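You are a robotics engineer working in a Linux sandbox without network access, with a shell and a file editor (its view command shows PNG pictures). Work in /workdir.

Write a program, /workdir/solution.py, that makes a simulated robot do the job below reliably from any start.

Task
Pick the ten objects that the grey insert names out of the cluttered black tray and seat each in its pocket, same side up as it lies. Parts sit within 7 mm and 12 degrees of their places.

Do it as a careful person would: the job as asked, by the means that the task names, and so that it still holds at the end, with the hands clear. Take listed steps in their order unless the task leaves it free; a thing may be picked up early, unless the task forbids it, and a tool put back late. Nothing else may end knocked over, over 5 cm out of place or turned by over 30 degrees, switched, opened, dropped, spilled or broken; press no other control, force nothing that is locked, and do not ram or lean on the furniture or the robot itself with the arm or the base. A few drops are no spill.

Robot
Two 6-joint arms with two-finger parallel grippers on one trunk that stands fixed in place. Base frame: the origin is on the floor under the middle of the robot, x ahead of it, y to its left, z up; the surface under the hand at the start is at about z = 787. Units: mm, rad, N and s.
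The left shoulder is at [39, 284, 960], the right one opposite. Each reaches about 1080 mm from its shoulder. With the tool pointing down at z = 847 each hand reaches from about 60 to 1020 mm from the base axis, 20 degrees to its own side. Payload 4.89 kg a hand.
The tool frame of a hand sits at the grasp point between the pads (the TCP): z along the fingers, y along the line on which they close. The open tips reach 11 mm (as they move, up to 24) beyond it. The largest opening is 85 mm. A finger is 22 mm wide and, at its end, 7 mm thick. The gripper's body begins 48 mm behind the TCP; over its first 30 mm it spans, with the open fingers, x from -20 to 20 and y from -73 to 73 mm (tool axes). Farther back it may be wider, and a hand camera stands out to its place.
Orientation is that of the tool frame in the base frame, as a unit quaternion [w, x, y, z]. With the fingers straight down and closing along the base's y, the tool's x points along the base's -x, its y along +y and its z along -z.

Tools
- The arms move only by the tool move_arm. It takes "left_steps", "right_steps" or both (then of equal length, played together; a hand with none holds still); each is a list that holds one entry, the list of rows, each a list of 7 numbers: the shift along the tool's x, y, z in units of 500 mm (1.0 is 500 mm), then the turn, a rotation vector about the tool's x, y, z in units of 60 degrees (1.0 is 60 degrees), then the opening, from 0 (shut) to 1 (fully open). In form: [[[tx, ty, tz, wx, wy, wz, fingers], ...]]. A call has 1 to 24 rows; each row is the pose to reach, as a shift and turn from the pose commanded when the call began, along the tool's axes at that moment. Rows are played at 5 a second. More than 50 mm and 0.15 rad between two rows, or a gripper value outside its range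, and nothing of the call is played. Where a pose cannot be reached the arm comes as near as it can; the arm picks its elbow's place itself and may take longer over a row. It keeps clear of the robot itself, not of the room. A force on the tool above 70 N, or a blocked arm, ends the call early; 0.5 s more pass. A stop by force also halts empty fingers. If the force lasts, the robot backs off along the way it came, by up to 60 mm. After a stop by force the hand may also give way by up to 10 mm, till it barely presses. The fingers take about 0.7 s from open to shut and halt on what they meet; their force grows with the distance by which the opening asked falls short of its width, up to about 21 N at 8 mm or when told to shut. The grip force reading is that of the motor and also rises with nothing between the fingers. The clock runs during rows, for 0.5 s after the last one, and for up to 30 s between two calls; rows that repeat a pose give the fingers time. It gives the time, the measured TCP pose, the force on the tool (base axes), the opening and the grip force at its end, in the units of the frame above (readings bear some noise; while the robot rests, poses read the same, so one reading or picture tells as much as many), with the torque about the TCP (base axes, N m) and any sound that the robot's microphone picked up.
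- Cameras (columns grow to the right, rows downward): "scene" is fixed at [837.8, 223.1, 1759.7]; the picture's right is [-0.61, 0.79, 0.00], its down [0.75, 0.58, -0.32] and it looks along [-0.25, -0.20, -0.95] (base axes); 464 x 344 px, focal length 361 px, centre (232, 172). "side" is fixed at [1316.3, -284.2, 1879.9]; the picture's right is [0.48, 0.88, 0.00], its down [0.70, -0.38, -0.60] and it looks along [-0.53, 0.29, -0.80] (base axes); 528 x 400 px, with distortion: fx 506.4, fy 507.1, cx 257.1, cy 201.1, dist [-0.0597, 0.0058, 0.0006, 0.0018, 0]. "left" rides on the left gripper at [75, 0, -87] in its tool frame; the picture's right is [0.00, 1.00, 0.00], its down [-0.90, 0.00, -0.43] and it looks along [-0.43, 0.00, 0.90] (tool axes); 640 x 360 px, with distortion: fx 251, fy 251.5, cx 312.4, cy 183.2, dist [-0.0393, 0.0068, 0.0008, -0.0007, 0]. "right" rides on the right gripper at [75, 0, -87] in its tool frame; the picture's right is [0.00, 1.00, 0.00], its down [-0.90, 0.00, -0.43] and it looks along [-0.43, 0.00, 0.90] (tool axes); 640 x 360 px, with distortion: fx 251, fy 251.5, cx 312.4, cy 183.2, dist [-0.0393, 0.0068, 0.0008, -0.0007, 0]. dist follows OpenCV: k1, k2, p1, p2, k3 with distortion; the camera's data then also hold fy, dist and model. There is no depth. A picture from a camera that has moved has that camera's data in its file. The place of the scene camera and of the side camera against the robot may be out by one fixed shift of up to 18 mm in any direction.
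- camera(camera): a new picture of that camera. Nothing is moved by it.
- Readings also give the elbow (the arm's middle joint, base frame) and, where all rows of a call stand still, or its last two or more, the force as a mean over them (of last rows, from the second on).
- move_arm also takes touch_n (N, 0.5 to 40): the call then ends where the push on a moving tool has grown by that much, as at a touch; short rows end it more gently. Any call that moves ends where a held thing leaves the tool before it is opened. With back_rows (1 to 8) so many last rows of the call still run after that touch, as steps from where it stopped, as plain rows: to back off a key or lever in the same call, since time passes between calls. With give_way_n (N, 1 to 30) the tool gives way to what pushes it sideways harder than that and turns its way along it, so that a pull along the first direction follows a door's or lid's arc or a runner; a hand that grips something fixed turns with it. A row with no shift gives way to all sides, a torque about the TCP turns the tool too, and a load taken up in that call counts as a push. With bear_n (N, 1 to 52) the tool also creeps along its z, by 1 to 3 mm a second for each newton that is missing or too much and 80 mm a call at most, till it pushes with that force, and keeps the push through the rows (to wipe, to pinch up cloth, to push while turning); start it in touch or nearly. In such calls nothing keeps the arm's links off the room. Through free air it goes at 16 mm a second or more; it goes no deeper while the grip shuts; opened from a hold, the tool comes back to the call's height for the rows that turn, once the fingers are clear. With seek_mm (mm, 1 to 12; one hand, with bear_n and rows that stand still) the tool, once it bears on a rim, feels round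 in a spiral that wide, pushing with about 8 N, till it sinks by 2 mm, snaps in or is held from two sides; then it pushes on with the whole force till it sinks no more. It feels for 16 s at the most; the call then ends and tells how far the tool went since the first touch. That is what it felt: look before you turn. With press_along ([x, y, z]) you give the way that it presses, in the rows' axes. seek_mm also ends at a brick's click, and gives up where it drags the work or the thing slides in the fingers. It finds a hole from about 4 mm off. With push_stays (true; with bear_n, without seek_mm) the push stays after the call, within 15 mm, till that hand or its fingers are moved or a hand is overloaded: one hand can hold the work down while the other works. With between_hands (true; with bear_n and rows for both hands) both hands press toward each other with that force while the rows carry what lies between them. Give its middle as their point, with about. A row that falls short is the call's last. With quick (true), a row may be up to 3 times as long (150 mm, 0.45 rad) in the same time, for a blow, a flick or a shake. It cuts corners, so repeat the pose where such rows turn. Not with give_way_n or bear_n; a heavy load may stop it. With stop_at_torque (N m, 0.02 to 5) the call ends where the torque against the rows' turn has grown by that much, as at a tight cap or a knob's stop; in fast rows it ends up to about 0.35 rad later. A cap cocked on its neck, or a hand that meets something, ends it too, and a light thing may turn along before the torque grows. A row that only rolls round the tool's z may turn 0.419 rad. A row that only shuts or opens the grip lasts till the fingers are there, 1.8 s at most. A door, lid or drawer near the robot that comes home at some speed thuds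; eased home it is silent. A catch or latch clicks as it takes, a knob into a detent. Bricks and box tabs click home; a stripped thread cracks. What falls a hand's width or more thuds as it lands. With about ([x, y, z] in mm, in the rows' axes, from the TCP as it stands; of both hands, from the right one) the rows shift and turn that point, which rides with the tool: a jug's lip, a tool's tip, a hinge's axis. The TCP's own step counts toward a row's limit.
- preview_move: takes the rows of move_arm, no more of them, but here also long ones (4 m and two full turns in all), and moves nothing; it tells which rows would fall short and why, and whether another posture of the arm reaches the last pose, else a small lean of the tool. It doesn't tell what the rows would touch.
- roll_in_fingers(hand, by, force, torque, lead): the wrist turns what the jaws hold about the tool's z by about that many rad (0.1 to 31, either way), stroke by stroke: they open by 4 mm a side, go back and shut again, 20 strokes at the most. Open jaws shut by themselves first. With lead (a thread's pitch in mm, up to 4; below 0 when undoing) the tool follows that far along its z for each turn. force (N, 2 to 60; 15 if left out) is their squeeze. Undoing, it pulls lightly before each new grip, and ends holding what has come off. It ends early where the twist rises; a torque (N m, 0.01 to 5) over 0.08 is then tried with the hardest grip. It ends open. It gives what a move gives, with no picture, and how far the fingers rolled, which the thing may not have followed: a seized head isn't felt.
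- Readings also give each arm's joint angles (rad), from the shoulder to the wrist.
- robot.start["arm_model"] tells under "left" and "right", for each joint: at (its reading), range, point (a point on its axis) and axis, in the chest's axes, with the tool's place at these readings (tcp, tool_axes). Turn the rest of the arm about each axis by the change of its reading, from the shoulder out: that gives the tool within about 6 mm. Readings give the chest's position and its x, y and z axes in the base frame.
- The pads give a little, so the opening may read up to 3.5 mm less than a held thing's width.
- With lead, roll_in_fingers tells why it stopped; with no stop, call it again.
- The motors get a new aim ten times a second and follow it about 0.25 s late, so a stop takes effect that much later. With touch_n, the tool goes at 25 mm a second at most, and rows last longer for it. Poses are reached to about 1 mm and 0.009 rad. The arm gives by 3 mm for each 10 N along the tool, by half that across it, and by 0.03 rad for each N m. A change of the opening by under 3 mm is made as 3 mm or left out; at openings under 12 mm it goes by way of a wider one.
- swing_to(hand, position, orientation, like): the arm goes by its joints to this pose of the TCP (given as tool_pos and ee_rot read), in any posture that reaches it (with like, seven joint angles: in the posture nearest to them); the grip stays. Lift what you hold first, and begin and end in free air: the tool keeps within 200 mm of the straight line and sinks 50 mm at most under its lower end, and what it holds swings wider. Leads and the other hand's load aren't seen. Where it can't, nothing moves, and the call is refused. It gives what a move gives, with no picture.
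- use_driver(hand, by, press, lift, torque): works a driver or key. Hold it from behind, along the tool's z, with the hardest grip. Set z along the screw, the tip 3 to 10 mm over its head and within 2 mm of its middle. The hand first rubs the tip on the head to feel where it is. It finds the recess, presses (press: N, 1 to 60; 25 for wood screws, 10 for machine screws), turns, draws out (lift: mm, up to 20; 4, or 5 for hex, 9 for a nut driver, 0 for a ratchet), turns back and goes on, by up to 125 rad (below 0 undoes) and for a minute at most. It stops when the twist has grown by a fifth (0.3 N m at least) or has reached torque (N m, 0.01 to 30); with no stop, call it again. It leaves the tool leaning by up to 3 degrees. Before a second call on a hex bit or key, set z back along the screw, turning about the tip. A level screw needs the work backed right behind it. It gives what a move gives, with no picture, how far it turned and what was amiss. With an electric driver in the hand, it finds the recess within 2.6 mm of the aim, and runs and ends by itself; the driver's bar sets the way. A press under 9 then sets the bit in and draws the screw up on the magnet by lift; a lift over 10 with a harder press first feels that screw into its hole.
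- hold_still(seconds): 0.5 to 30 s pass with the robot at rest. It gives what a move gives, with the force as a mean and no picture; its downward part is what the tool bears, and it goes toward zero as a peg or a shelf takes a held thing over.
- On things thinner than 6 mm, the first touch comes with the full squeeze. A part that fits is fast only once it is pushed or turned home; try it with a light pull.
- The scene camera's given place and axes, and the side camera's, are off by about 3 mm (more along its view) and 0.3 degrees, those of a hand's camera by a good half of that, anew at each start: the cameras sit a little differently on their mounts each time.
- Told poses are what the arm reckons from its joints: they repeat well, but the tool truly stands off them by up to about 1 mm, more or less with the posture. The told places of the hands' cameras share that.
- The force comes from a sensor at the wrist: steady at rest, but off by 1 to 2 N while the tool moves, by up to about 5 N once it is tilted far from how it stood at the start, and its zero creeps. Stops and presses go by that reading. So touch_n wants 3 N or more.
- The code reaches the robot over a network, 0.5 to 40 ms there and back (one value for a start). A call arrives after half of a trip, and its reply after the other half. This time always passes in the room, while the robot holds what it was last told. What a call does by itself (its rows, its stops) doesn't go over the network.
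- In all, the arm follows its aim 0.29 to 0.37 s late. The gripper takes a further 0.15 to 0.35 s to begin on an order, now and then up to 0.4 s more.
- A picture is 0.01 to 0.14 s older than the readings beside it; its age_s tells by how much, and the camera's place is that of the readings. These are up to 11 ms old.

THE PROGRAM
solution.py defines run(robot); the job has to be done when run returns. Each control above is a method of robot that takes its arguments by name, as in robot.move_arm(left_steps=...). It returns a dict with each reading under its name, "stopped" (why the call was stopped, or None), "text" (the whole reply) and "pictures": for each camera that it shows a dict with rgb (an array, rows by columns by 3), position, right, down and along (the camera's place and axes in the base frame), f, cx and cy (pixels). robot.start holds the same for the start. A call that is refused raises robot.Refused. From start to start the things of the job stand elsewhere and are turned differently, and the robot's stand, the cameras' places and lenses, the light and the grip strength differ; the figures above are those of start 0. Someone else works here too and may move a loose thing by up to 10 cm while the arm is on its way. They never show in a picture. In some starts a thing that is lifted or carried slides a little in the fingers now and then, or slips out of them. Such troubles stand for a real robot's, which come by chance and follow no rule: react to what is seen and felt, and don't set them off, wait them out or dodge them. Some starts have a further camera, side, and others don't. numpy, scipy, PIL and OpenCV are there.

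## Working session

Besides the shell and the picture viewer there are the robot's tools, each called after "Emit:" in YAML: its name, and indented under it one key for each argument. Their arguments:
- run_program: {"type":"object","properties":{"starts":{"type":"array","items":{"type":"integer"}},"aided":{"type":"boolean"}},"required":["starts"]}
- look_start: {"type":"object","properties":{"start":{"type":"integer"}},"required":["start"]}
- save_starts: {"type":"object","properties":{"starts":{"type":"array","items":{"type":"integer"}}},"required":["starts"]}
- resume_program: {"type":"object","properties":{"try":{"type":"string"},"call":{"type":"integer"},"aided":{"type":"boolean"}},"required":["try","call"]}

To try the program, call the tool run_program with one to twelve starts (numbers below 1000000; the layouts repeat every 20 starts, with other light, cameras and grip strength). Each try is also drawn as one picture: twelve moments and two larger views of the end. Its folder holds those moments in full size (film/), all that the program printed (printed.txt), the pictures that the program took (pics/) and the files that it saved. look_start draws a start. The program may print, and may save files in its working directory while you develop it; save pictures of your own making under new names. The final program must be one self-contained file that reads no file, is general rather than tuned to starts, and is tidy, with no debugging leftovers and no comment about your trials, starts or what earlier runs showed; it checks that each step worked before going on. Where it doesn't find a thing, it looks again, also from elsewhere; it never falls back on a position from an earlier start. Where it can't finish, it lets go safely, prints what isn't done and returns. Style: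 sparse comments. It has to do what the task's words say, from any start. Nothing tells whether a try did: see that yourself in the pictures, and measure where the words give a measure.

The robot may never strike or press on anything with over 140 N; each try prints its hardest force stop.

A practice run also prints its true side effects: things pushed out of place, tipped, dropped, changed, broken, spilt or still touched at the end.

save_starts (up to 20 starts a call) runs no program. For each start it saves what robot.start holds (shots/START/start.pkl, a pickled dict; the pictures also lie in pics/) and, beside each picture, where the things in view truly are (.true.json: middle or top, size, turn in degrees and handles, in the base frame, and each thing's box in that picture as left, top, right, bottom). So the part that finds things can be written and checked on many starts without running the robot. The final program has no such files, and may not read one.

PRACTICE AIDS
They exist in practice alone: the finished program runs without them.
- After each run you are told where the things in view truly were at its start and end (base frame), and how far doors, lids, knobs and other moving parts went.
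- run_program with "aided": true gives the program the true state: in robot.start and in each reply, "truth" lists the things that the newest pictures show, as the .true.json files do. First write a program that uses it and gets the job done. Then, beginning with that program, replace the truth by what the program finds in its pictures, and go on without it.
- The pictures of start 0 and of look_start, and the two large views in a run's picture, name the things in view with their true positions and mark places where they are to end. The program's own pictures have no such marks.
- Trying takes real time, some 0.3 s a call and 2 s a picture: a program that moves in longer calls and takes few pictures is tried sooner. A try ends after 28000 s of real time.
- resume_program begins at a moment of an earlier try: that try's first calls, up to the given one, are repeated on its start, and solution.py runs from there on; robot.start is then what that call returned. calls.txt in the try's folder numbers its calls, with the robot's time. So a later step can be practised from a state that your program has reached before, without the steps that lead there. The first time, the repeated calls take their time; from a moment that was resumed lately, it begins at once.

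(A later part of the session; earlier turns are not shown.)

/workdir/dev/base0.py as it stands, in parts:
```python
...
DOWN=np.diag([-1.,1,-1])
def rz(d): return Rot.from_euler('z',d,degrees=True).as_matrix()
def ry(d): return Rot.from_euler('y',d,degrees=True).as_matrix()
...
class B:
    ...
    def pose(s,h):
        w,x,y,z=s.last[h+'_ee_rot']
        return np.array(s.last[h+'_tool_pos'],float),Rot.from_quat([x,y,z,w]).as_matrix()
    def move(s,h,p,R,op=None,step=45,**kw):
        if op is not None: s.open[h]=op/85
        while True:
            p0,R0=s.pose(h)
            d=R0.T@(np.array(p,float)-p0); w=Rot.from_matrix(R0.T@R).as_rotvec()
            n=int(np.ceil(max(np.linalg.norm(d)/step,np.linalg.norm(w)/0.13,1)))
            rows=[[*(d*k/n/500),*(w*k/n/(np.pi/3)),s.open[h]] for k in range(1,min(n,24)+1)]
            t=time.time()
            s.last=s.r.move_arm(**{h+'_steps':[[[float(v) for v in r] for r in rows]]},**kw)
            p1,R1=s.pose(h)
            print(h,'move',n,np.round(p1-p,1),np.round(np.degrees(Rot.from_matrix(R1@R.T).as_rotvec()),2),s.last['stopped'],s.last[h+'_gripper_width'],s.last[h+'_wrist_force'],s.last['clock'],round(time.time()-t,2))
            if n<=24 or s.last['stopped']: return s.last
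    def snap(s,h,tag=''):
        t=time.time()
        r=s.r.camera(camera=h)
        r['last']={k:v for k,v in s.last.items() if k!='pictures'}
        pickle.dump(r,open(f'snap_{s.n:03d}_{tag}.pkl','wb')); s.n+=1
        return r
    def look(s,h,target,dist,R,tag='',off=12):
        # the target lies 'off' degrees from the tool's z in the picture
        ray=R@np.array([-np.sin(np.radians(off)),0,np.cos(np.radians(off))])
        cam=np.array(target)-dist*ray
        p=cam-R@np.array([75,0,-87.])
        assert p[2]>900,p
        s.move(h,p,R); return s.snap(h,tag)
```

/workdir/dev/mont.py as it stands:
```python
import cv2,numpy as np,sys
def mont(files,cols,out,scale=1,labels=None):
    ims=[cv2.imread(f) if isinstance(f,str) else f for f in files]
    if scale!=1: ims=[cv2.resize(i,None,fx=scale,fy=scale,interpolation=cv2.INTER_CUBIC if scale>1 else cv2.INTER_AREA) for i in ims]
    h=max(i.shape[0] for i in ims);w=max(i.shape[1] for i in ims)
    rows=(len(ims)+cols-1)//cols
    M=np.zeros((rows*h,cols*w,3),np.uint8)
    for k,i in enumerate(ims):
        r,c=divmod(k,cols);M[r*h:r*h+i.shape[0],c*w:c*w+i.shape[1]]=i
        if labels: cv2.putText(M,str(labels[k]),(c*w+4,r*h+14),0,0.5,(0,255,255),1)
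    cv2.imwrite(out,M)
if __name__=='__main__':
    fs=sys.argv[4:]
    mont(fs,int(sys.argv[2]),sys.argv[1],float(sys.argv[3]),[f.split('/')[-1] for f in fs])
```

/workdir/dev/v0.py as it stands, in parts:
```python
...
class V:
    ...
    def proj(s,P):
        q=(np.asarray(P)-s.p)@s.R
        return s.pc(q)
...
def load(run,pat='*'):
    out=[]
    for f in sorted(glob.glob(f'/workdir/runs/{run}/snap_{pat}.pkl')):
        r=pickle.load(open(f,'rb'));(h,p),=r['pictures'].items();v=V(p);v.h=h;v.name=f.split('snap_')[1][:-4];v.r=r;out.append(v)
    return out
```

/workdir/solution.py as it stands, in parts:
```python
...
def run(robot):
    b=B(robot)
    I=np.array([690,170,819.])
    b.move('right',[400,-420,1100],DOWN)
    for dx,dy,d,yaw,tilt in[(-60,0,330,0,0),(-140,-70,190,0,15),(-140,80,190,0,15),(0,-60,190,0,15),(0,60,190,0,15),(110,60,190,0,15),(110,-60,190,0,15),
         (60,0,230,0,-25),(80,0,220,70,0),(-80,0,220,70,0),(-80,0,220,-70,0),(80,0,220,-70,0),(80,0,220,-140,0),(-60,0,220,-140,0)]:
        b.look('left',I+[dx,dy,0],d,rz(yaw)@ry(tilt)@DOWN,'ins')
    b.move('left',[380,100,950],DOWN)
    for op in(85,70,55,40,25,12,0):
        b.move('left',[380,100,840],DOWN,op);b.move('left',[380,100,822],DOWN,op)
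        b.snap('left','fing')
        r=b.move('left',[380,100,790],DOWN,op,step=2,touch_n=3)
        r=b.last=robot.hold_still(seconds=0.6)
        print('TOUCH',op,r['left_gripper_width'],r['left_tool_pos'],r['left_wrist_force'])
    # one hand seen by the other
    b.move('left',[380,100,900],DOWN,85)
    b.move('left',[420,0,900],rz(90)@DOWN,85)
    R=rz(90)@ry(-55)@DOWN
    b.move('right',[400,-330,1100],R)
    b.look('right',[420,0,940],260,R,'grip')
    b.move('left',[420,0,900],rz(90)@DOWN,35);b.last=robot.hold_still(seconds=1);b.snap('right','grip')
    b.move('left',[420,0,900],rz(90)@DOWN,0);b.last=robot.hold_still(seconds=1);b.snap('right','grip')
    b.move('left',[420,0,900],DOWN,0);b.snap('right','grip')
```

```bash
cd /workdir; grep TOUCH runs/004_start3/printed.txt; head -16 runs/004_start3/printed.txt; cd dev; python3 -c "
from v0 import *
vs=load('004_start3','*grip')+load('004_start3','*fing')[0:7:2]
mont([v.rgb[:,:,::-1] for v in vs],2,'/workdir/view/a.png',1.25)"
```

```text
TOUCH 85 85.3 [380.0, 99.8, 798.2] [0.2, -0.4, 1.3]
TOUCH 70 70.3 [379.5, 100.2, 803.5] [0.0, 0.3, 1.0]
TOUCH 55 55.2 [380.1, 99.7, 807.2] [-0.1, -0.1, 0.2]
TOUCH 40 40.3 [380.3, 99.8, 809.8] [-0.1, 0.2, 0.7]
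TOUCH 25 25.2 [379.9, 100.0, 811.1] [-0.4, 0.1, 0.4]
TOUCH 12 12.4 [380.2, 99.8, 811.7] [-0.5, -0.4, 0.5]
TOUCH 0 0.0 [379.7, 100.0, 811.2] [-0.1, -0.2, 0.4]
right move 4 [ 0.2 -0.1 -0.5] [ 0.   -0.11  0.  ] None 85.3 [0.9, -0.1, -0.7] 1.5 1.72
left move 3 [ 0.4 -0.1  0. ] [-0.11  0.11  0.  ] None 85.3 [-0.1, 0.5, 0.0] 2.9 1.3
left move 4 [-0.3  0.1 -0.6] [ 0.23 -0.07 -0.03] None 85.3 [0.3, -0.4, 0.6] 4.4 1.42
left move 4 [-0.5  0.1  0.3] [-0.23 -0.18  0.03] None 85.3 [-0.4, 0.3, 0.5] 6.0 1.72
left move 5 [-0.1 -0.1 -1.4] [ 0.23  0.06 -0.03] None 85.3 [-0.4, -0.1, 0.6] 7.8 1.78
left move 3 [ 0.4  0.  -0.2] [-0.23 -0.07  0.03] None 85.3 [-0.6, -0.1, 0.5] 9.1 1.6
left move 3 [ 0.1  0.1 -0.2] [-0.11  0.06  0.01] None 85.3 [-1.0, -0.5, 0.4] 10.6 1.46
left move 3 [-2.  50.7 -0.5] [ 0.01 -0.3   0.11] None 85.3 [-0.6, 0.3, 0.5] 11.9 1.48
left move 6 [-0.4  0.5  0.6] [ 0.14  0.18 -0.09] None 85.3 [0.0, 0.2, 0.8] 14.1 2.39
left move 10 [ 0.6 -0.4 -0.3] [-0.09 -0.07 -0.11] None 85.3 [-0.2, -0.3, 0.0] 16.8 2.35
left move 4 [-0.   0.3 -0.2] [-0.12 -0.23 -0.11] None 85.3 [0.1, 0.2, 0.3] 18.4 1.74
left move 19 [ 0.1 -0.3 -0.5] [0.07 0.09 0.36] None 85.3 [-0.2, 0.2, 0.2] 23.0 2.94
left move 4 [-0.4 -0.3 -0.1] [ 0.04  0.25 -0.21] None 85.3 [-0.3, 0.3, -0.1] 24.5 1.79
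left move 10 [ 0.2 -0.2 -0.1] [-0.07 -0.15  0.13] None 85.3 [0.2, -0.2, 0.4] 27.3 2.04
left move 4 [-0.5  0.1  0. ] [ 0.08 -0.22  0.13] None 85.3 [0.0, -0.1, 0.3] 28.9 1.82
left move 19 [0.  0.8 0.8] [ 0.    0.34 -0.23] None 85.3 [0.0, 0.5, 0.0] 33.5 4.42
```

View /workdir/view/a.png

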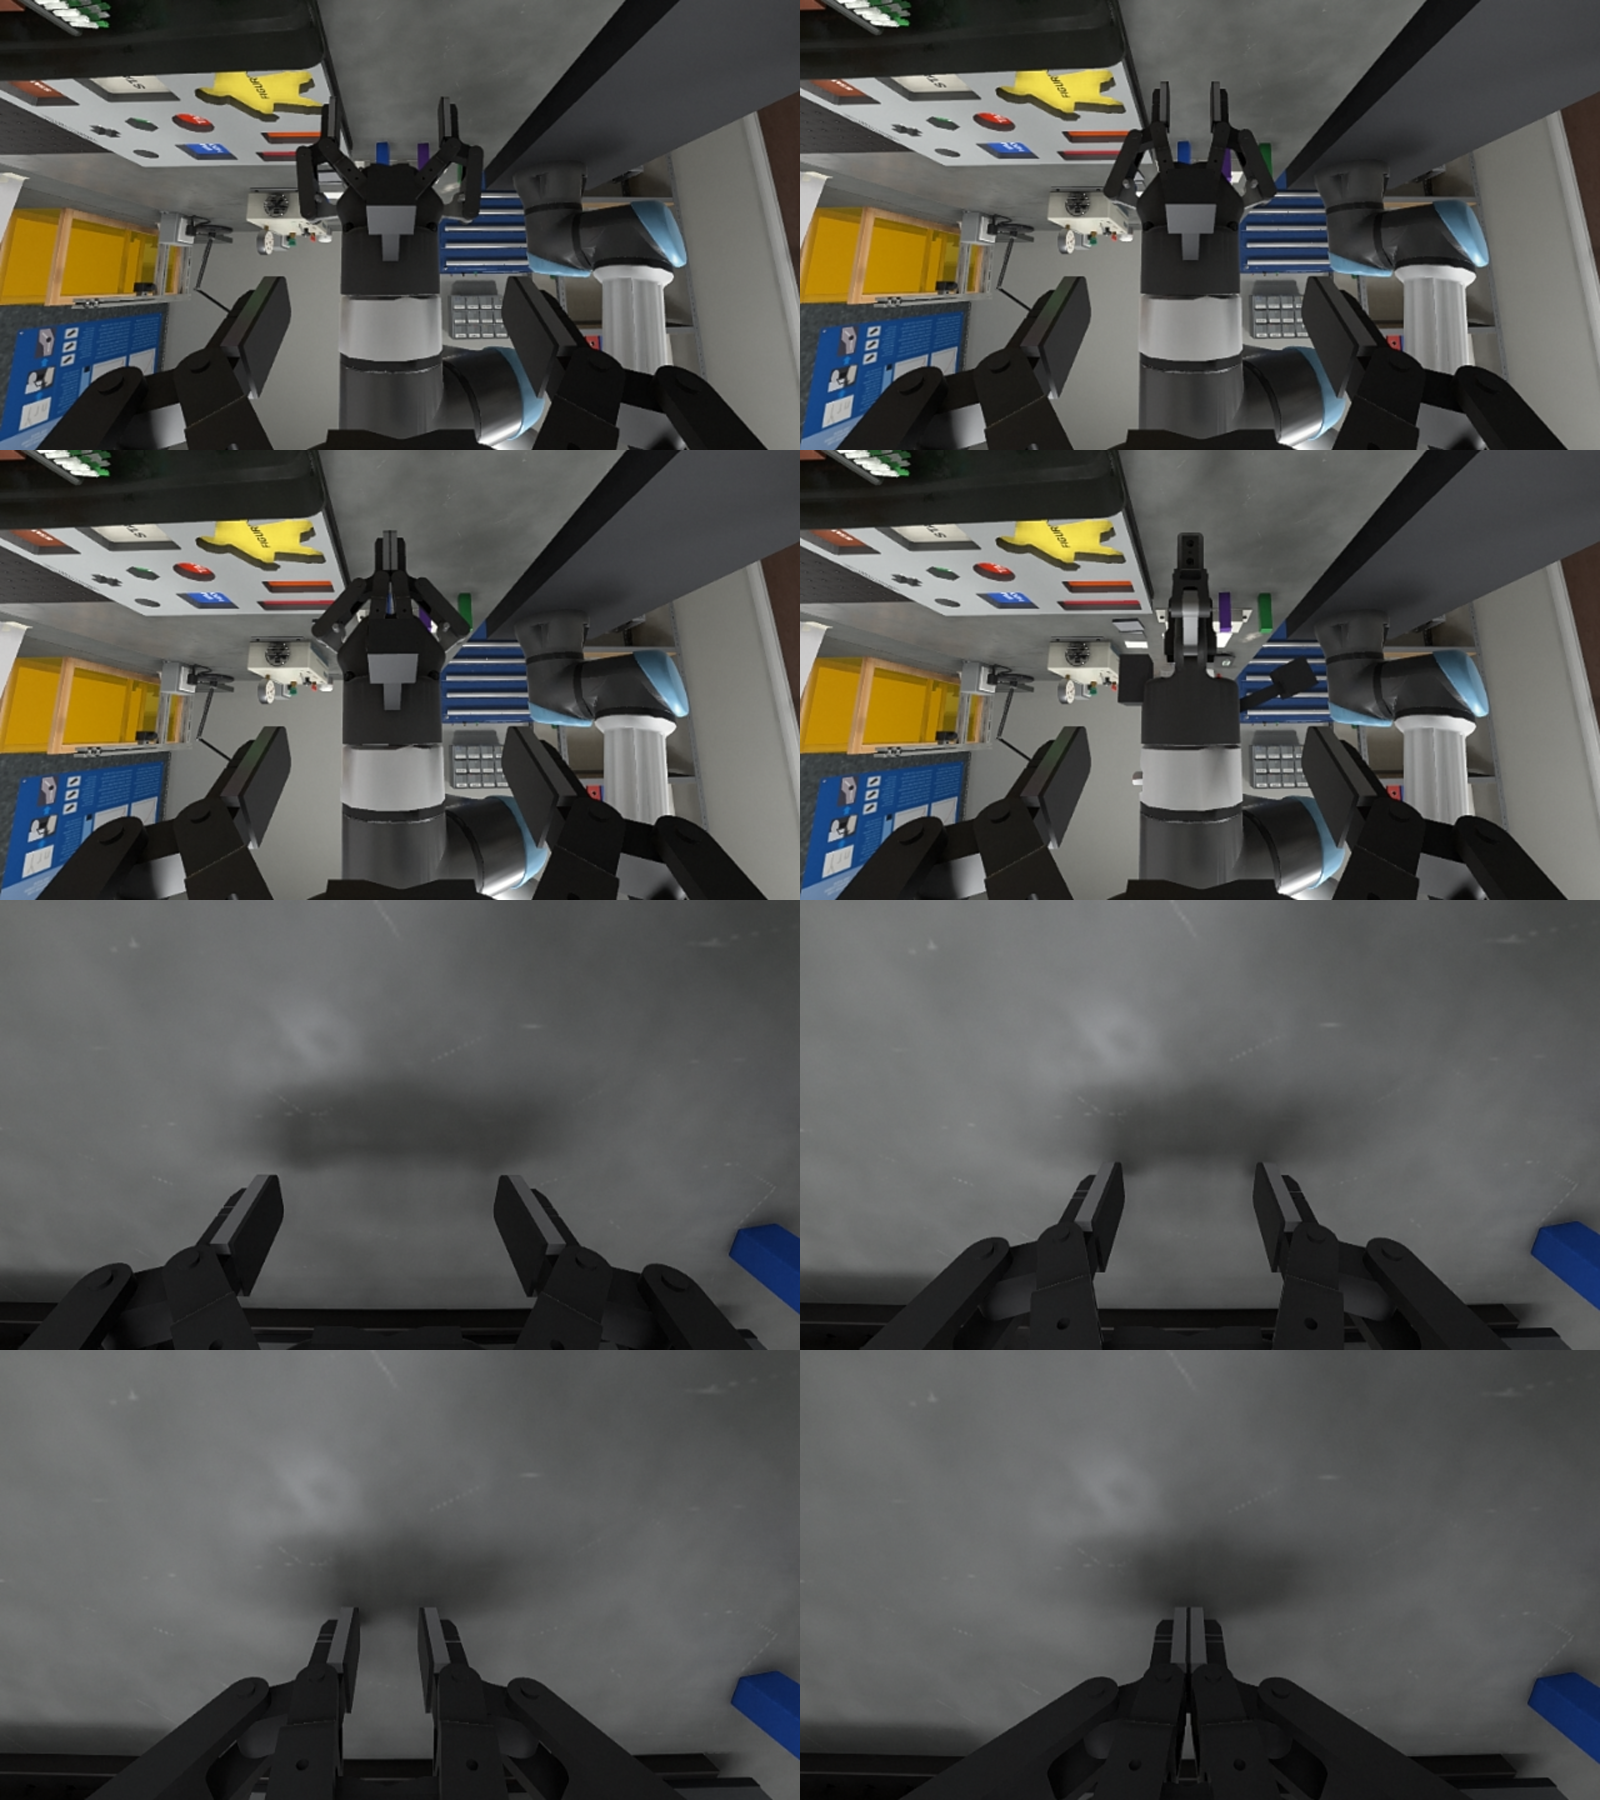

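```bash
cd /workdir/dev; cat > t3.py <<'E'
from v0 import *
vs=load('004_start3','*grip')
ims=[]
for k,v in enumerate(vs):
    L=v.r['last'];w,x,y,z=L['left_ee_rot'];R=Rot.from_quat([x,y,z,w]).as_matrix();p=np.array(L['left_tool_pos'])
    A,Z=np.meshgrid(np.arange(-100,100,0.4),np.arange(-200,40,0.4))
    P=np.stack([A*0+10,A,Z],-1) if k<3 else np.stack([A,A*0,Z],-1)
    uv=v.proj(P@R.T+p).astype(np.float32)
    im=cv2.remap(v.rgb,uv[...,0],uv[...,1],cv2.INTER_CUBIC)[:,:,::-1]
    im=(255*(im/255.)**0.6).astype(np.uint8).copy()
    for z in range(-200,40,20):
        cv2.putText(im,str(z),(0,int((z+200)*2.5)+4),0,0.35,(0,255,255))
        for a in range(-80,100,20): cv2.circle(im,(int((a+100)*2.5),int((z+200)*2.5)),1,(255,0,255) if a else (0,255,0),-1)
    ims.append(im)
mont(ims,4,'/workdir/view/a.png')
E
python3 t3.py
cat > t4.py <<'E'
from v0 import *
from scipy.optimize import least_squares
from scipy import ndimage as ndi
def rect(cx,cy,a,b): return np.array([[cx-a/2,cy-b/2],[cx+a/2,cy-b/2],[cx+a/2,cy+b/2],[cx-a/2,cy+b/2]])
def ngon(cx,cy,r,n,ph=0): t=np.arange(n)*2*np.pi/n+ph; return np.c_[cx+r*np.cos(t),cy+r*np.sin(t)]
def cross(cx,cy,a,b): 
    a/=2;b/=2
    return np.array([[a,-b],[a,b],[b,b],[b,a],[-b,a],[-b,b],[-a,b],[-a,-b],[-b,-b],[-b,-a],[b,-a],[b,-b]])+[cx,cy]
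S={'step':(rect,[-129,39,103,38]),'conn':(rect,[-110,110,141,41]),'stamp':(rect,[32,-99,92,65]),'pack':(rect,[41,87,76,63]),'stat':(rect,[149,-99,62,74]),
 'tape':(lambda x,y,r:ngon(x,y,r,24),[5,-9,25]),'spool':(lambda x,y,r:ngon(x,y,r,24),[150,90,18]),'hex':(lambda x,y,r:ngon(x,y,r,6,np.pi/2),[80,-10,20]),'cross':(cross,[150,8,36,16])}
def samples(th):
    P=[];N=[];k=0;ID=[]
    for j,(n,(f,p0)) in enumerate(list(S.items())+[('out',(lambda:rect(0,0,400,300)[::-1],[]))]):
        poly=f(*th[k:k+len(p0)]);p_0=f(*[float(x) for x in p0]);k+=len(p0)
        for a,b,a0,b0 in zip(poly,np.roll(poly,-1,0),p_0,np.roll(p_0,-1,0)):
            l=np.linalg.norm(b0-a0);m=max(1,int((l-8)/4));t=np.linspace(4/l,1-4/l,m) if m>1 else np.array([.5])
            d=(b-a)/np.linalg.norm(b-a)
            P+=list(a+t[:,None]*(b-a));N+=[[d[1],-d[0]]]*m;ID+=[j]*m
    return np.c_[P,np.zeros(len(P))],np.c_[N,np.zeros(len(P))],np.array(ID)
vs=load('004_start3','*ins')
M0=np.array([[0,1,0],[-0.9026,0,-0.4305],[-0.4305,0,0.9026]]).T
for mode in 'abc':
    for v in vs:
        L=v.r['last'];w,x,y,z=L['left_ee_rot'];R=Rot.from_quat([x,y,z,w]).as_matrix();p=np.array(L['left_tool_pos'])
        u=V(v.r['pictures']['left'])
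        if mode=='a': v.p0,v.R0=u.p,u.R; print(np.round(R.T@(u.p-p),1),np.round(u.p-p-R@[75,0,-87],1),np.round(np.degrees(Rot.from_matrix(R.T@u.R@M0.T).as_rotvec()),2),p)
        elif mode=='b': v.p0,v.R0=p+R@[75,0,-87],R@M0
        else: v.p0,v.R0=p+u.R@M0.T@[75,0,-87],u.R
    x=np.r_[np.zeros(6),690,170,819,0,np.concatenate([p for f,p in S.values()])].astype(float)
    def setup(x):
        for v in vs: v.p=v.p0+v.R0@M0.T@x[:3];v.R=v.R0@Rot.from_rotvec(x[3:6]/1000).as_matrix()
        P,N,ID=samples(x[10:]);Rz=Rot.from_euler('z',x[9]/1000).as_matrix()
        return P@Rz.T+x[6:9],N@Rz.T,ID
    for rng in(7,4,3,2.5):
        P,N,ID=setup(x);obs=[]
        for v in vs:
            uv=v.proj(P);T=np.cross(N,[0,0,1]);t=v.proj(P+T*.1)-uv;t/=np.linalg.norm(t,axis=1)[:,None]+1e-9;n=np.c_[t[:,1],-t[:,0]]
            n*=np.sign(((v.proj(P+N*.1)-uv)*n).sum(1))[:,None]
            s=np.arange(-rng-1,rng+1.01,.25);g=(uv[:,None]+n[:,None]*s[:,None]).astype(np.float32)
            pr=cv2.remap(v.rgb.astype(np.float32),g[...,0],g[...,1],cv2.INTER_CUBIC)
            gr=np.linalg.norm(ndi.gaussian_filter1d(pr,2,axis=1,order=1),axis=2)*4
            gr[:,:4]=0;gr[:,-4:]=0;k=gr.argmax(1);i=np.arange(len(k));a,b,c=gr[i,k-1],gr[i,k],gr[i,(k+1)%len(s)]
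            d=s[k]+.25*.5*(a-c)/(a-2*b+c-1e-9)
            ok=(uv[:,0]>8)&(uv[:,0]<632)&(uv[:,1]>8)&(uv[:,1]<212)&(b>10)
            obs.append((ok,(uv+n*d[:,None])[ok],n[ok]))
        def res(x,sep=False):
            P,_,_=setup(x);r=[((v.proj(P[ok])-q)*n).sum(1) for v,(ok,q,n) in zip(vs,obs)]
            return r if sep else np.concatenate(r)
        x=least_squares(res,x,loss='cauchy',f_scale=rng/7,max_nfev=15).x
    print(mode,np.round(x[:10],2),'med',np.round([np.median(abs(r)) for r in res(x,True)],2))
    k=10
    for n,(f,p) in S.items(): print('  ',n,np.round(x[k:k+len(p)],2),end='');k+=len(p)
    print()
    pickle.dump(x,open(f'cal_{mode}.pkl','wb'))
E
python3 t4.py
```

```text
[ 75.2  -0.6 -87.6] [-0.2 -0.6  0.7] [-0.02  0.01  0.1 ] [ 636.8  169.9 1054.8]
[ 75.2  -0.9 -87.4] [-0.  -0.9  0.4] [-0.11 -0.04  0.15] [609.6 100.1 904.7]
[ 75.1  -0.4 -87.4] [ 0.1 -0.4  0.4] [-0.07 -0.01  0.07] [609.4 250.1 905.6]
[ 74.9  -0.8 -87.9] [ 0.3 -0.8  0.8] [-0.03 -0.01  0.09] [749.8 109.9 903.9]
[ 74.8  -0.6 -87.7] [ 0.4 -0.6  0.6] [-0.06  0.03  0.01] [750.3 230.  905.1]
[ 75.4  -0.9 -87.8] [-0.2 -0.9  0.9] [-0.08 -0.08  0.05] [860.  230.1 905.1]
[ 74.7  -0.6 -87.7] [ 0.5 -0.6  0.6] [-0.04  0.01  0.13] [857.9 160.7 904.8]
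[ 75.   -0.4 -87.5] [-0.2 -0.4  0.4] [ 0.08 -0.03  0.05] [715.9 170.5 956.1]
[ 75.4   0.1 -87.3] [-0.2 -0.3  0.3] [0.04 0.   0.06] [780.6 197.1 946.9]
[ 75.7   0.2 -88. ] [-0.4 -0.6  1. ] [ 0.04 -0.01  0.11] [620.  197.8 947. ]
[ 74.5   0.1 -87.5] [ 0.3 -0.4  0.5] [0.06 0.04 0.14] [620.1 142.2 946.7]
[ 74.4   0.2 -87.4] [ 0.4 -0.5  0.4] [-0.08  0.03  0.07] [779.6 142.2 947.1]
[ 75.    1.1 -88. ] [ 0.7 -0.8  1. ] [0.12 0.01 0.14] [747.8 151.  947.1]
[ 74.8   0.9 -87.7] [ 0.4 -0.8  0.7] [-0.06 -0.05  0.08] [607.1 151.3 947.2]
a [ 7.6000e-01  2.1000e-01 -2.6300e+00  1.5400e+00  3.1700e+00 -3.0900e+00
  6.9003e+02  1.6916e+02  8.1942e+02 -8.1000e-01] med [0.13 0.73 0.18 0.7  0.34 0.29 0.25 0.23 0.19 0.19 0.17 0.32 0.26 0.24]
   step [-130.1    39.88  104.77   39.8 ]   conn [-112.08  111.9   142.76   42.78]   stamp [ 31.89 -98.12  93.74  67.07]   pack [40.   89.94 77.9  65.91]   stat [149.99 -98.12  63.91  75.91]   tape [ 4.98 -8.08 26.24]   spool [150.13  91.94  18.65]   hex [80.06 -8.15 20.37]   cross [150.08   9.86  36.81  16.73]
b [ 7.5000e-01  7.8000e-01 -3.2600e+00  1.8300e+00  1.1100e+00 -1.6600e+00
  6.8989e+02  1.6969e+02  8.1946e+02 -4.0000e-01] med [0.13 0.5  0.12 0.35 0.24 0.18 0.27 0.23 0.12 0.15 0.21 0.16 0.2  0.42]
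   step [-130.     40.    104.74   39.81]   conn [-111.89  112.    142.84   42.76]   stamp [ 31.7  -97.96  93.71  66.84]   pack [40.11 89.95 77.83 65.92]   stat [149.86 -98.05  63.91  75.65]   tape [ 4.96 -8.04 26.24]   spool [150.07  91.95  18.59]   hex [80.02 -8.08 20.4 ]   cross [150.     9.85  36.76  16.7 ]
c [ 7.7000e-01  5.4000e-01 -3.3400e+00  2.0100e+00  2.5100e+00 -3.5800e+00
  6.8992e+02  1.6986e+02  8.1938e+02 -4.2000e-01] med [0.16 0.14 0.11 0.38 0.29 0.12 0.25 0.19 0.37 0.14 0.2  0.18 0.11 0.2 ]
   step [-130.08   39.83  104.74   39.86]   conn [-112.06  111.92  142.67   42.87]   stamp [ 31.86 -98.07  93.84  66.79]   pack [39.99 89.9  77.9  65.98]   stat [149.94 -98.1   63.8   75.63]   tape [ 4.94 -8.19 26.26]   spool [150.11  91.98  18.63]   hex [80.01 -8.15 20.43]   cross [150.     9.82  36.81  16.7 ]
```

View /workdir/view/a.png

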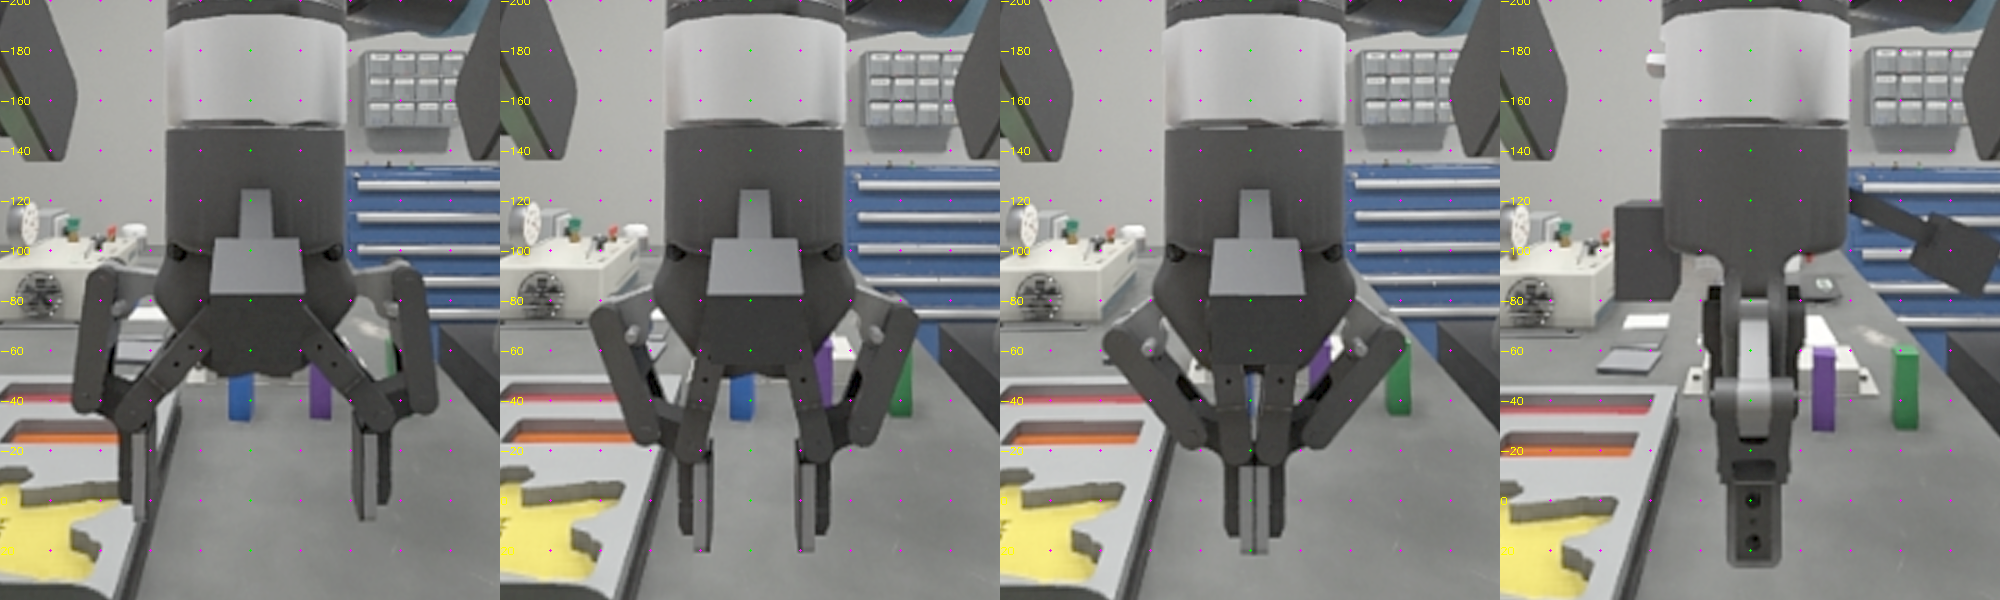

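```bash
cd /workdir/dev; cat >> v0.py <<'E'
def grid(v,c,z,h=80,k=4,ang=0,st=10):
    X,Y=np.meshgrid(np.arange(-h,h,1/k),np.arange(-h,h,1/k),indexing='ij')
    P=np.stack([X,Y,X*0],-1)@Rot.from_euler('z',ang,degrees=True).as_matrix().T+[c[0],c[1],z]
    uv=v.proj(P).astype(np.float32)
    im=cv2.remap(v.rgb,uv[...,0],uv[...,1],cv2.INTER_CUBIC)[:,:,::-1].copy()
    for x in range(-h+st,h,st):
        cv2.putText(im,str(x),(0,int((x+h)*k)+4),0,0.35,(0,255,255));cv2.putText(im,str(x),(int((x+h)*k)-8,10),0,0.35,(0,255,255))
        for y in range(-h+st,h,st): cv2.circle(im,(int((y+h)*k),int((x+h)*k)),1,(255,255,255) if x and y else (0,255,0),-1)
    return im
E
cat > t5.py <<'E'
from v0 import *
vs=load('003_start3')
mont([grid(vs[14],(567,-300),878,ang=-4),grid(vs[14],(561,-351),838,ang=-1),grid(vs[13],(588,-219),824,ang=-3),grid(vs[15],(687,-375),835),grid(vs[15],(690,-306),838.5,ang=-29),grid(vs[10],(753,-61),850)],3,'../view/a.png')
E
python3 t5.py
```

```text
(no output)
```

View /workdir/view/a.png

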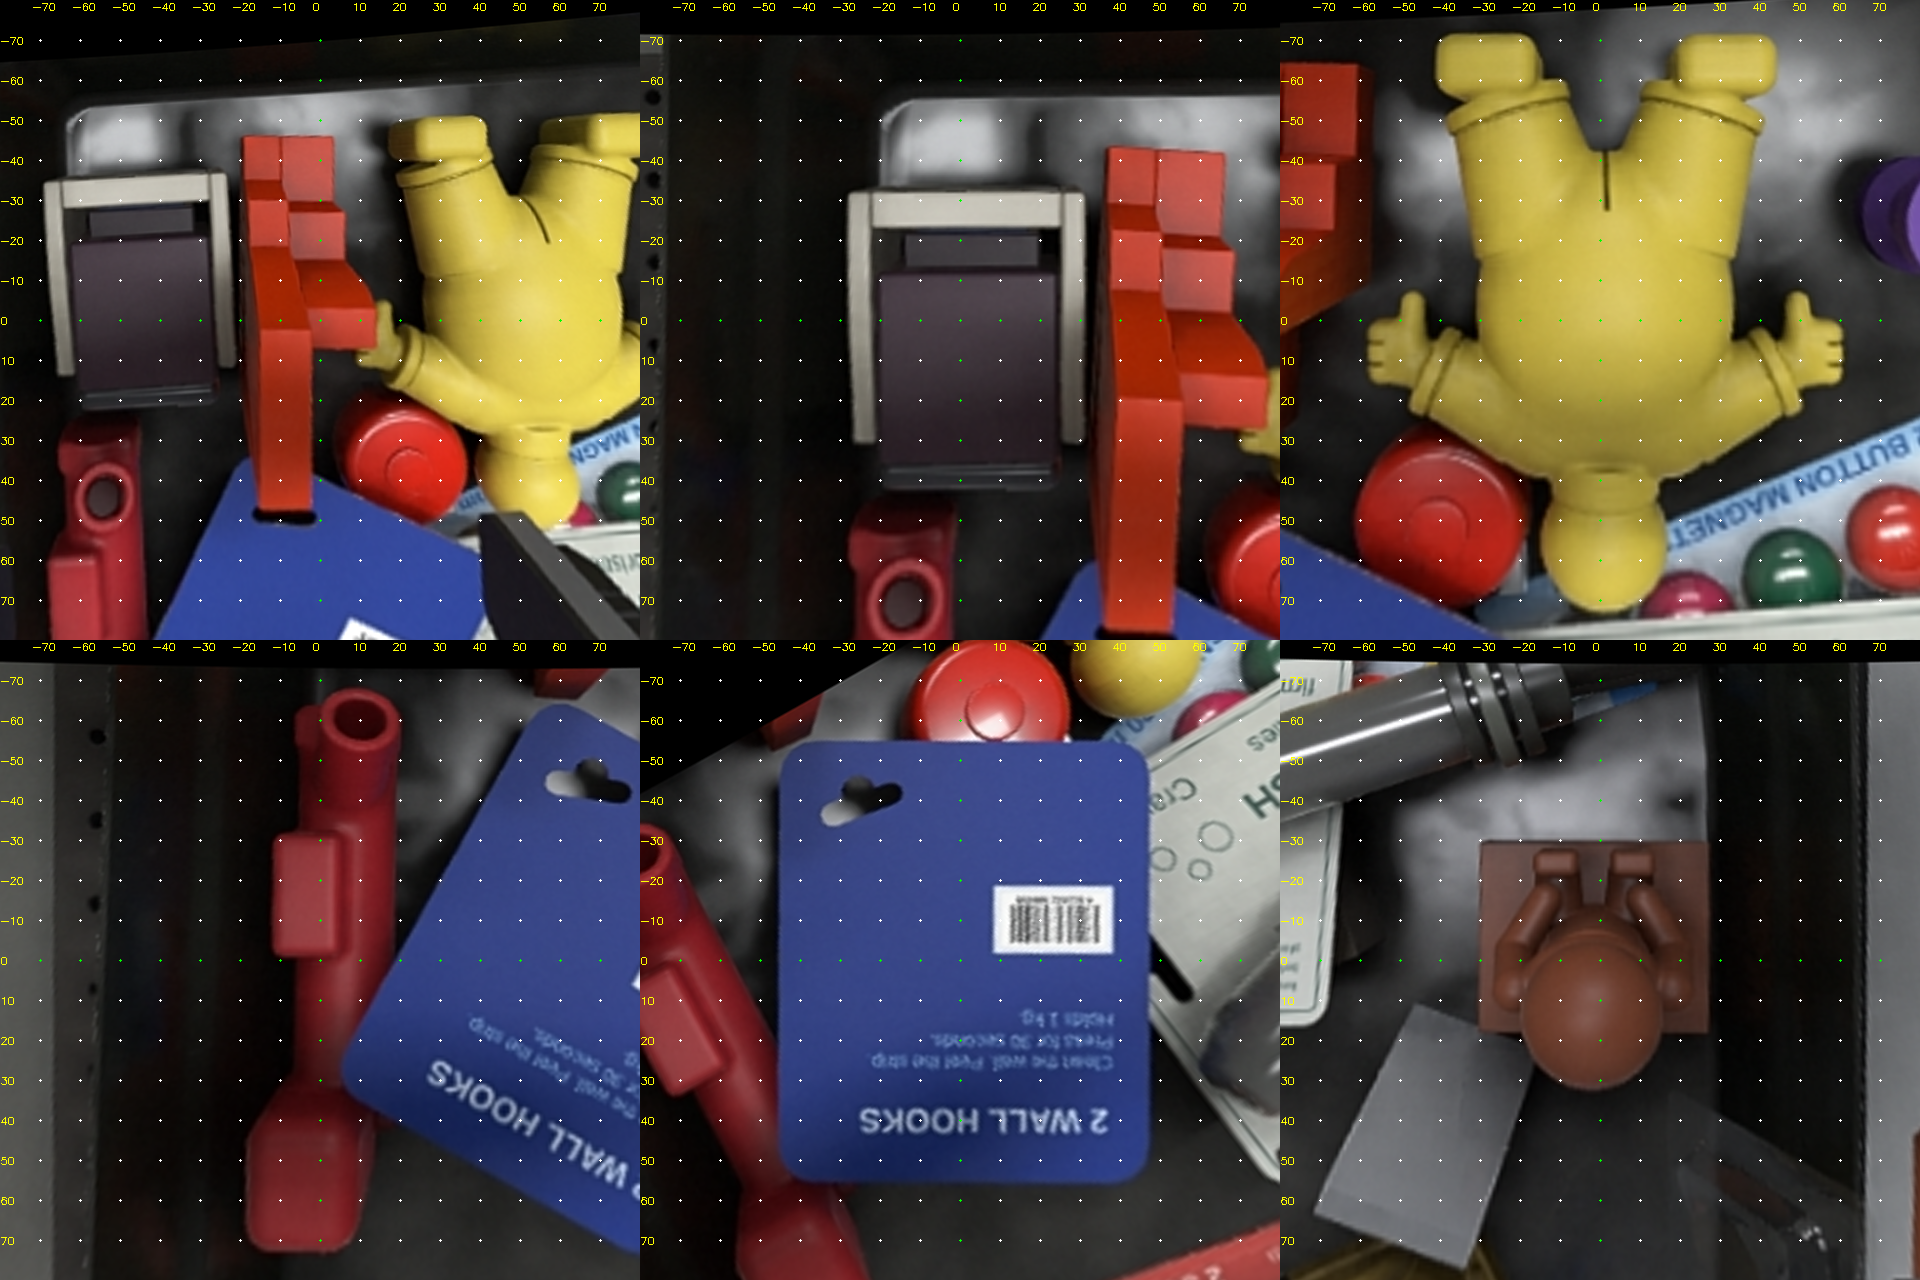

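```bash
cd /workdir; sed -i 's/assert p\[2\]>900,p/assert p[2]>868,p/' dev/base0.py; python3 - <<'E'
s=open('/workdir/dev/base0.py').read()
s=s.replace("def move(s,h,p,R,op=None,step=45,**kw):","def move(s,h,p,R,op=None,step=45,wait=0,**kw):")
s=s.replace("            t=time.time()\n            s.last=s.r.move_arm","            rows=(rows+rows[-1:]*wait)[:24]\n            t=time.time()\n            s.last=s.r.move_arm")
s=s.replace("s.move(h,p,R); return","s.move(h,p,R,wait=2); return")
s=s.replace("s.last['stopped'],s.last[h","(s.last['stopped'] or '')[:70],s.last[h")
s+='''
def tip(w): return 11+np.sqrt(57.15**2-(w/2-4.9)**2)-43.3
def pick(b,h,xy,ztip,ang,w,op):
    R=rz(ang)@DOWN; z=ztip+tip(w)
    b.move(h,[*xy,930],R,op,wait=3); b.move(h,[*xy,z+35],R,wait=1); b.move(h,[*xy,z],R,step=5,touch_n=5)
    b.move(h,b.pose(h)[0],R,0,wait=6); print('GRIP',b.last[h+'_gripper_width'],b.last[h+'_grip_force']); b.snap(h,'held')
    return z
def put(b,h,xy,z,ang,op):
    R=rz(ang)@DOWN
    p,R0=b.pose(h); b.move(h,[p[0],p[1],z+85],R0,step=15,wait=2); print('W',b.last[h+'_wrist_force'],b.last[h+'_ft_torque']); b.move(h,[*xy,z+85],R,step=30); b.move(h,[*xy,z-8],R,step=25); b.move(h,[*xy,z-22],R,step=2,touch_n=3)
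    b.move(h,b.pose(h)[0],R,op,wait=5); b.move(h,[*xy,950],R)
def orbit(b,h,c,tag,d=185,yaws=(-150,-90,-40,0,45,90,140)):
    b.move(h,[c[0],c[1],980],DOWN)
    b.look(h,c,d+10,ry(12)@DOWN,tag)
    b.move(h,[c[0],c[1],960],rz(-80)@DOWN)
    for yaw in yaws: b.look(h,c,d,rz(yaw)@ry(-32)@DOWN,tag,off=16)
    b.move(h,[c[0],c[1],960],rz(70)@DOWN)
'''
open('/workdir/dev/base0.py','w').write(s)
E
cat dev/base0.py > solution.py; cat >> solution.py <<'E'
def run(robot):
    b=B(robot); h='right'
    b.move('left',[380,400,1100],DOWN)
    z=pick(b,h,np.array([567,-300])+(rz(-4)@[24,-9.5,0])[:2],858,-4,13,30); put(b,h,[370+24,-220-9.5],z,0,35)
    z=pick(b,h,[569,-351],825,-1,60,70); put(b,h,[378,-60],z,0,75)
    z=pick(b,h,np.array([588,-219])+(rz(-3)@[-6,0,0])[:2],820,-3,63,74); put(b,h,[364,110],z,0,78)
    b.move(h,[350,-600,1050],DOWN,85)
    orbit(b,'left',[370,110,808],'fig',d=215)
    orbit(b,'left',[378,-60,808],'stamp')
    orbit(b,'left',[370,-220,825],'step')
    b.move('left',[380,400,1100],DOWN)
    b.move(h,[600,-300,1000],DOWN)
    for yaw in(-29,0,20): b.look(h,[670,-296,822],170,rz(yaw)@ry(-42)@DOWN,'pack',off=22)
E
```

```text
(no output)
```

Emit:
run_program:
  starts: [3]
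  aided: true

```text
start 3: the program ran to its end; ended at 162 s after 100 calls; force stops 0; side effects: none; picture: runs/005_start3/film.png
truly, at the start (base frame, mm): toy figure middle [588.0, -219.0, 824.0], turned -93.0 degrees; printed step block middle [567.0, -300.0, 840.0], turned -94.0 degrees; wall hook pack middle [690.0, -306.0, 821.0], turned -119.0 degrees; pipe connector middle [687.0, -375.0, 828.0], turned -90.0 degrees; self-inking stamp middle [561.0, -351.0, 821.0], turned 89.0 degrees; round tape measure middle [638.0, -264.0, 815.0], turned -90.0 degrees; hex prism middle [567.0, -69.0, 820.0], turned 0.0 degrees; spool middle [567.0, -132.0, 821.0], turned -90.0 degrees; cross block middle [526.0, -100.0, 818.0], turned -90.0 degrees; printed statuette middle [753.0, -61.0, 846.0], turned -90.0 degrees; kit insert middle [690.0, 170.0, 809.0], turned -90.0 degrees; stamp grip middle [576.0, -351.0, 820.0], slid to -0.0 (shut 0.0, open 11.0); dish brush middle [701.0, -153.0, 841.0], turned -71.0 degrees; square peg middle [430.0, 302.0, 822.0], turned -78.0 degrees; magnet pack middle [673.0, -151.0, 809.0], turned -70.0 degrees; empty blister middle [845.0, -22.0, 840.0], turned -90.0 degrees
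truly, at the end (base frame, mm): toy figure middle [371.0, 109.0, 808.0], turned -91.0 degrees; printed step block middle [370.0, -220.0, 825.0], turned -90.0 degrees; wall hook pack middle [690.0, -306.0, 821.0], turned -119.0 degrees; pipe connector middle [687.0, -375.0, 828.0], turned -90.0 degrees; self-inking stamp middle [371.0, -60.0, 805.0], turned 90.0 degrees; round tape measure middle [638.0, -264.0, 815.0], turned -90.0 degrees; hex prism middle [567.0, -69.0, 820.0], turned 0.0 degrees; spool middle [567.0, -132.0, 821.0], turned -90.0 degrees; cross block middle [526.0, -100.0, 818.0], turned -90.0 degrees; printed statuette middle [753.0, -61.0, 846.0], turned -90.0 degrees; picking tray middle [720.0, -214.0, 831.0], turned -90.0 degrees; magnet pack middle [673.0, -151.0, 809.0], turned -70.0 degrees; felt pad box middle [753.0, -181.0, 817.0], turned -71.0 degrees; dish brush middle [701.0, -153.0, 841.0], turned -71.0 degrees; screwdriver pack middle [847.0, -292.0, 828.0], turned -99.0 degrees; wedge block middle [805.0, -105.0, 824.0], turned -110.0 degrees
truly, parts that move: stamp grip slides from 0 (shut) to 11 (open) mm: -0 at the start, -0 to -0 on the way, -0 at the end
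0] 88.7 2.51
left move 7 [ 0.  -0.1  0.6] [-0.17  0.07 -0.1 ]  85.3 [-0.1, -1.0, 0.6] 91.3 2.51
left move 11 [-0.6 -0.3 -0.1] [-0.07  0.09  0.05]  85.3 [-0.2, -0.3, 0.0] 94.2 3.0
left move 10 [ 0.8 -0.4 -0.4] [ 0.11 -0.11  0.11]  85.3 [0.2, 0.3, 0.2] 97.0 2.29
left move 3 [-0.2  0.5 -0.6] [-0.13  0.05 -0.1 ]  85.3 [-0.3, 0.1, 0.3] 98.7 1.82
left move 11 [ 0.5 -0.3  0.5] [ 0.01 -0.16 -0.02]  85.3 [0.3, 0.0, -0.6] 101.6 3.07
left move 11 [-0.8  0.  -0.5] [-0.17  0.2   0.31]  85.3 [-1.0, 0.0, 0.0] 105.0 3.47
left move 9 [ 0.1 -0.5  0.9] [ 0.33 -0.02 -0.08]  85.3 [-1.3, 0.4, -0.7] 107.9 3.01
left move 7 [ 0.5  0.8 -0.5] [-0.17  0.29 -0.24]  85.3 [-0.2, 0.4, -0.9] 110.5 2.02
left move 6 [-0.6 -0.2  0.2] [-0.17 -0.27  0.19]  85.3 [-0.3, 0.4, -0.4] 112.9 2.15
left move 7 [-0.1  0.2 -0.6] [ 0.44 -0.1  -0.24]  85.3 [-0.2, 0.0, 0.5] 115.4 1.97
left move 7 [ 0.7 -0.1  0. ] [-0.31 -0.04  0.16]  85.3 [0.3, -0.7, 1.2] 118.0 2.69
left move 7 [-2.7 -0.6  0.3] [-0.63  0.74 -8.91]  85.3 [-0.2, -0.5, 0.8] 120.2 2.3
left move 10 [ 0.1  0.3 -0.4] [ 0.16 -0.03 -0.11]  85.3 [-0.8, -0.2, -0.2] 123.0 2.09
left move 10 [ 0.5 -0.3  0.6] [-0.23  0.    0.11]  85.3 [0.0, 0.5, 0.3] 125.9 3.11
left move 2 [ 0.1  0.7 -0.3] [ 0.01 -0.07  0.11]  85.3 [-0.3, -0.5, 0.6] 127.4 2.13
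left move 11 [ 0.2 -0.5  0.6] [ 0.09 -0.07  0.23]  85.3 [-0.3, 0.2, 0.1] 130.4 2.44
left move 11 [ 0.   0.1 -0.3] [ 0.15  0.22 -0.29]  85.3 [-1.1, 0.0, 0.2] 133.7 2.67
left move 9 [-0.3  0.1 -0.3] [-0.1  -0.06  0.1 ]  85.3 [-1.0, 0.4, -0.9] 136.7 2.09
left move 7 [-0.  -0.2  0. ] [-0.11  0.15 -0.2 ]  85.3 [-0.4, 0.8, -0.7] 139.2 2.58
left move 6 [ 0.5 -0.4  0.1] [ 0.08 -0.16  0.14]  85.3 [-0.2, 0.2, -0.1] 141.6 2.27
left move 7 [-7.7 19.2  0.1] [ 6.000e-02 -3.000e-02 -4.391e+01]  85.3 [-0.2, 0.1, -0.2] 142.6 1.26
left move 12 [-27.3  27.4   0.1] [ 1.600e-01  8.000e-02 -8.888e+01]  85.3 [-0.2, 0.1, -0.4] 143.5 1.18
left move 19 [-48.5  17.5   0.1] [ 1.3000e-01  1.7000e-01 -1.3888e+02]  85.3 [-0.1, 0.1, -0.3] 144.5 1.71
left move 11 [-0.3 -0.5  0. ] [-0.03 -0.16 -0.11]  85.3 [-0.8, 0.1, 0.1] 147.5 2.28
left move 15 [ 0.2  0.6 -0.9] [-0.46 -0.23 -0.11]  85.3 [-0.6, 0.0, -0.2] 151.2 3.98
right move 9 [ 1.  -1.3 -1.1] [ 0.11  0.23 -0.11]  85.3 [0.2, -0.5, -0.3] 154.6 4.11
right move 7 [-0.9 -0.3  0.6] [-0.02 -0.1   0.23]  85.3 [0.5, 1.2, -0.8] 157.2 2.18
right move 4 [ 0.4  1.2 -0.3] [ 0.16  0.06 -0.43]  85.3 [-0.1, 1.7, -1.0] 160.1 3.03
right move 3 [ 0.3 -0.3 -0.6] [-0.19  0.09  0.04]  85.3 [0.0, 1.4, -1.1] 161.8 1.39
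```

```bash
cd /workdir; head -48 runs/005_start3/printed.txt | grep -E "GRIP|^W|stopped" | cut -c1-200; cd dev; python3 -c "
from v0 import *
vs=load('005_start3')
mont([v.rgb[:240,170:460,::-1] for v in vs if 'pack' not in v.name and 'held' not in v.name],6,'/workdir/view/a.png',1.1)
mont([v.rgb[:,100:540,::-1] for v in vs if 'pack' in v.name or 'held' in v.name],3,'/workdir/view/b.png',1.4)"
```

```text
GRIP 13.7 37.0
W [0.4, 0.3, -2.0] [-0.05, 0.03, -0.02]
right move 8 [ 0.2 -0.2  6. ] [ 0.11  0.11 -0.11] stopped in row 7 (right hand): the force on the tool changed by as muc 13.7 [0.6, 0.8, 0.2] 18.8 3.46
GRIP 60.1 36.1
W [0.6, -0.3, -1.8] [0.03, 0.07, -0.02]
right move 7 [0.3 0.2 7. ] [0.23 0.23 0.  ] stopped in row 6 (right hand): the force on the tool changed by as muc 60.1 [1.1, 0.3, 0.5] 38.4 1.96
right move 8 [ 0.5 -0.1  5.4] [ 0.46  0.22 -0.21] stopped in row 8 (right hand): the force on the tool changed by as muc 74.8 [1.0, -0.1, -0.1] 47.8 3.5
GRIP 62.8 36.6
W [0.7, -0.1, -1.4] [-0.01, 0.08, -0.02]
right move 7 [-0.1  0.4 12.4] [ 0.23 -0.23  0.34] stopped in row 3 (right hand): the force on the tool changed by as muc 62.8 [1.2, 0.2, 0.5] 58.6 2.26
```

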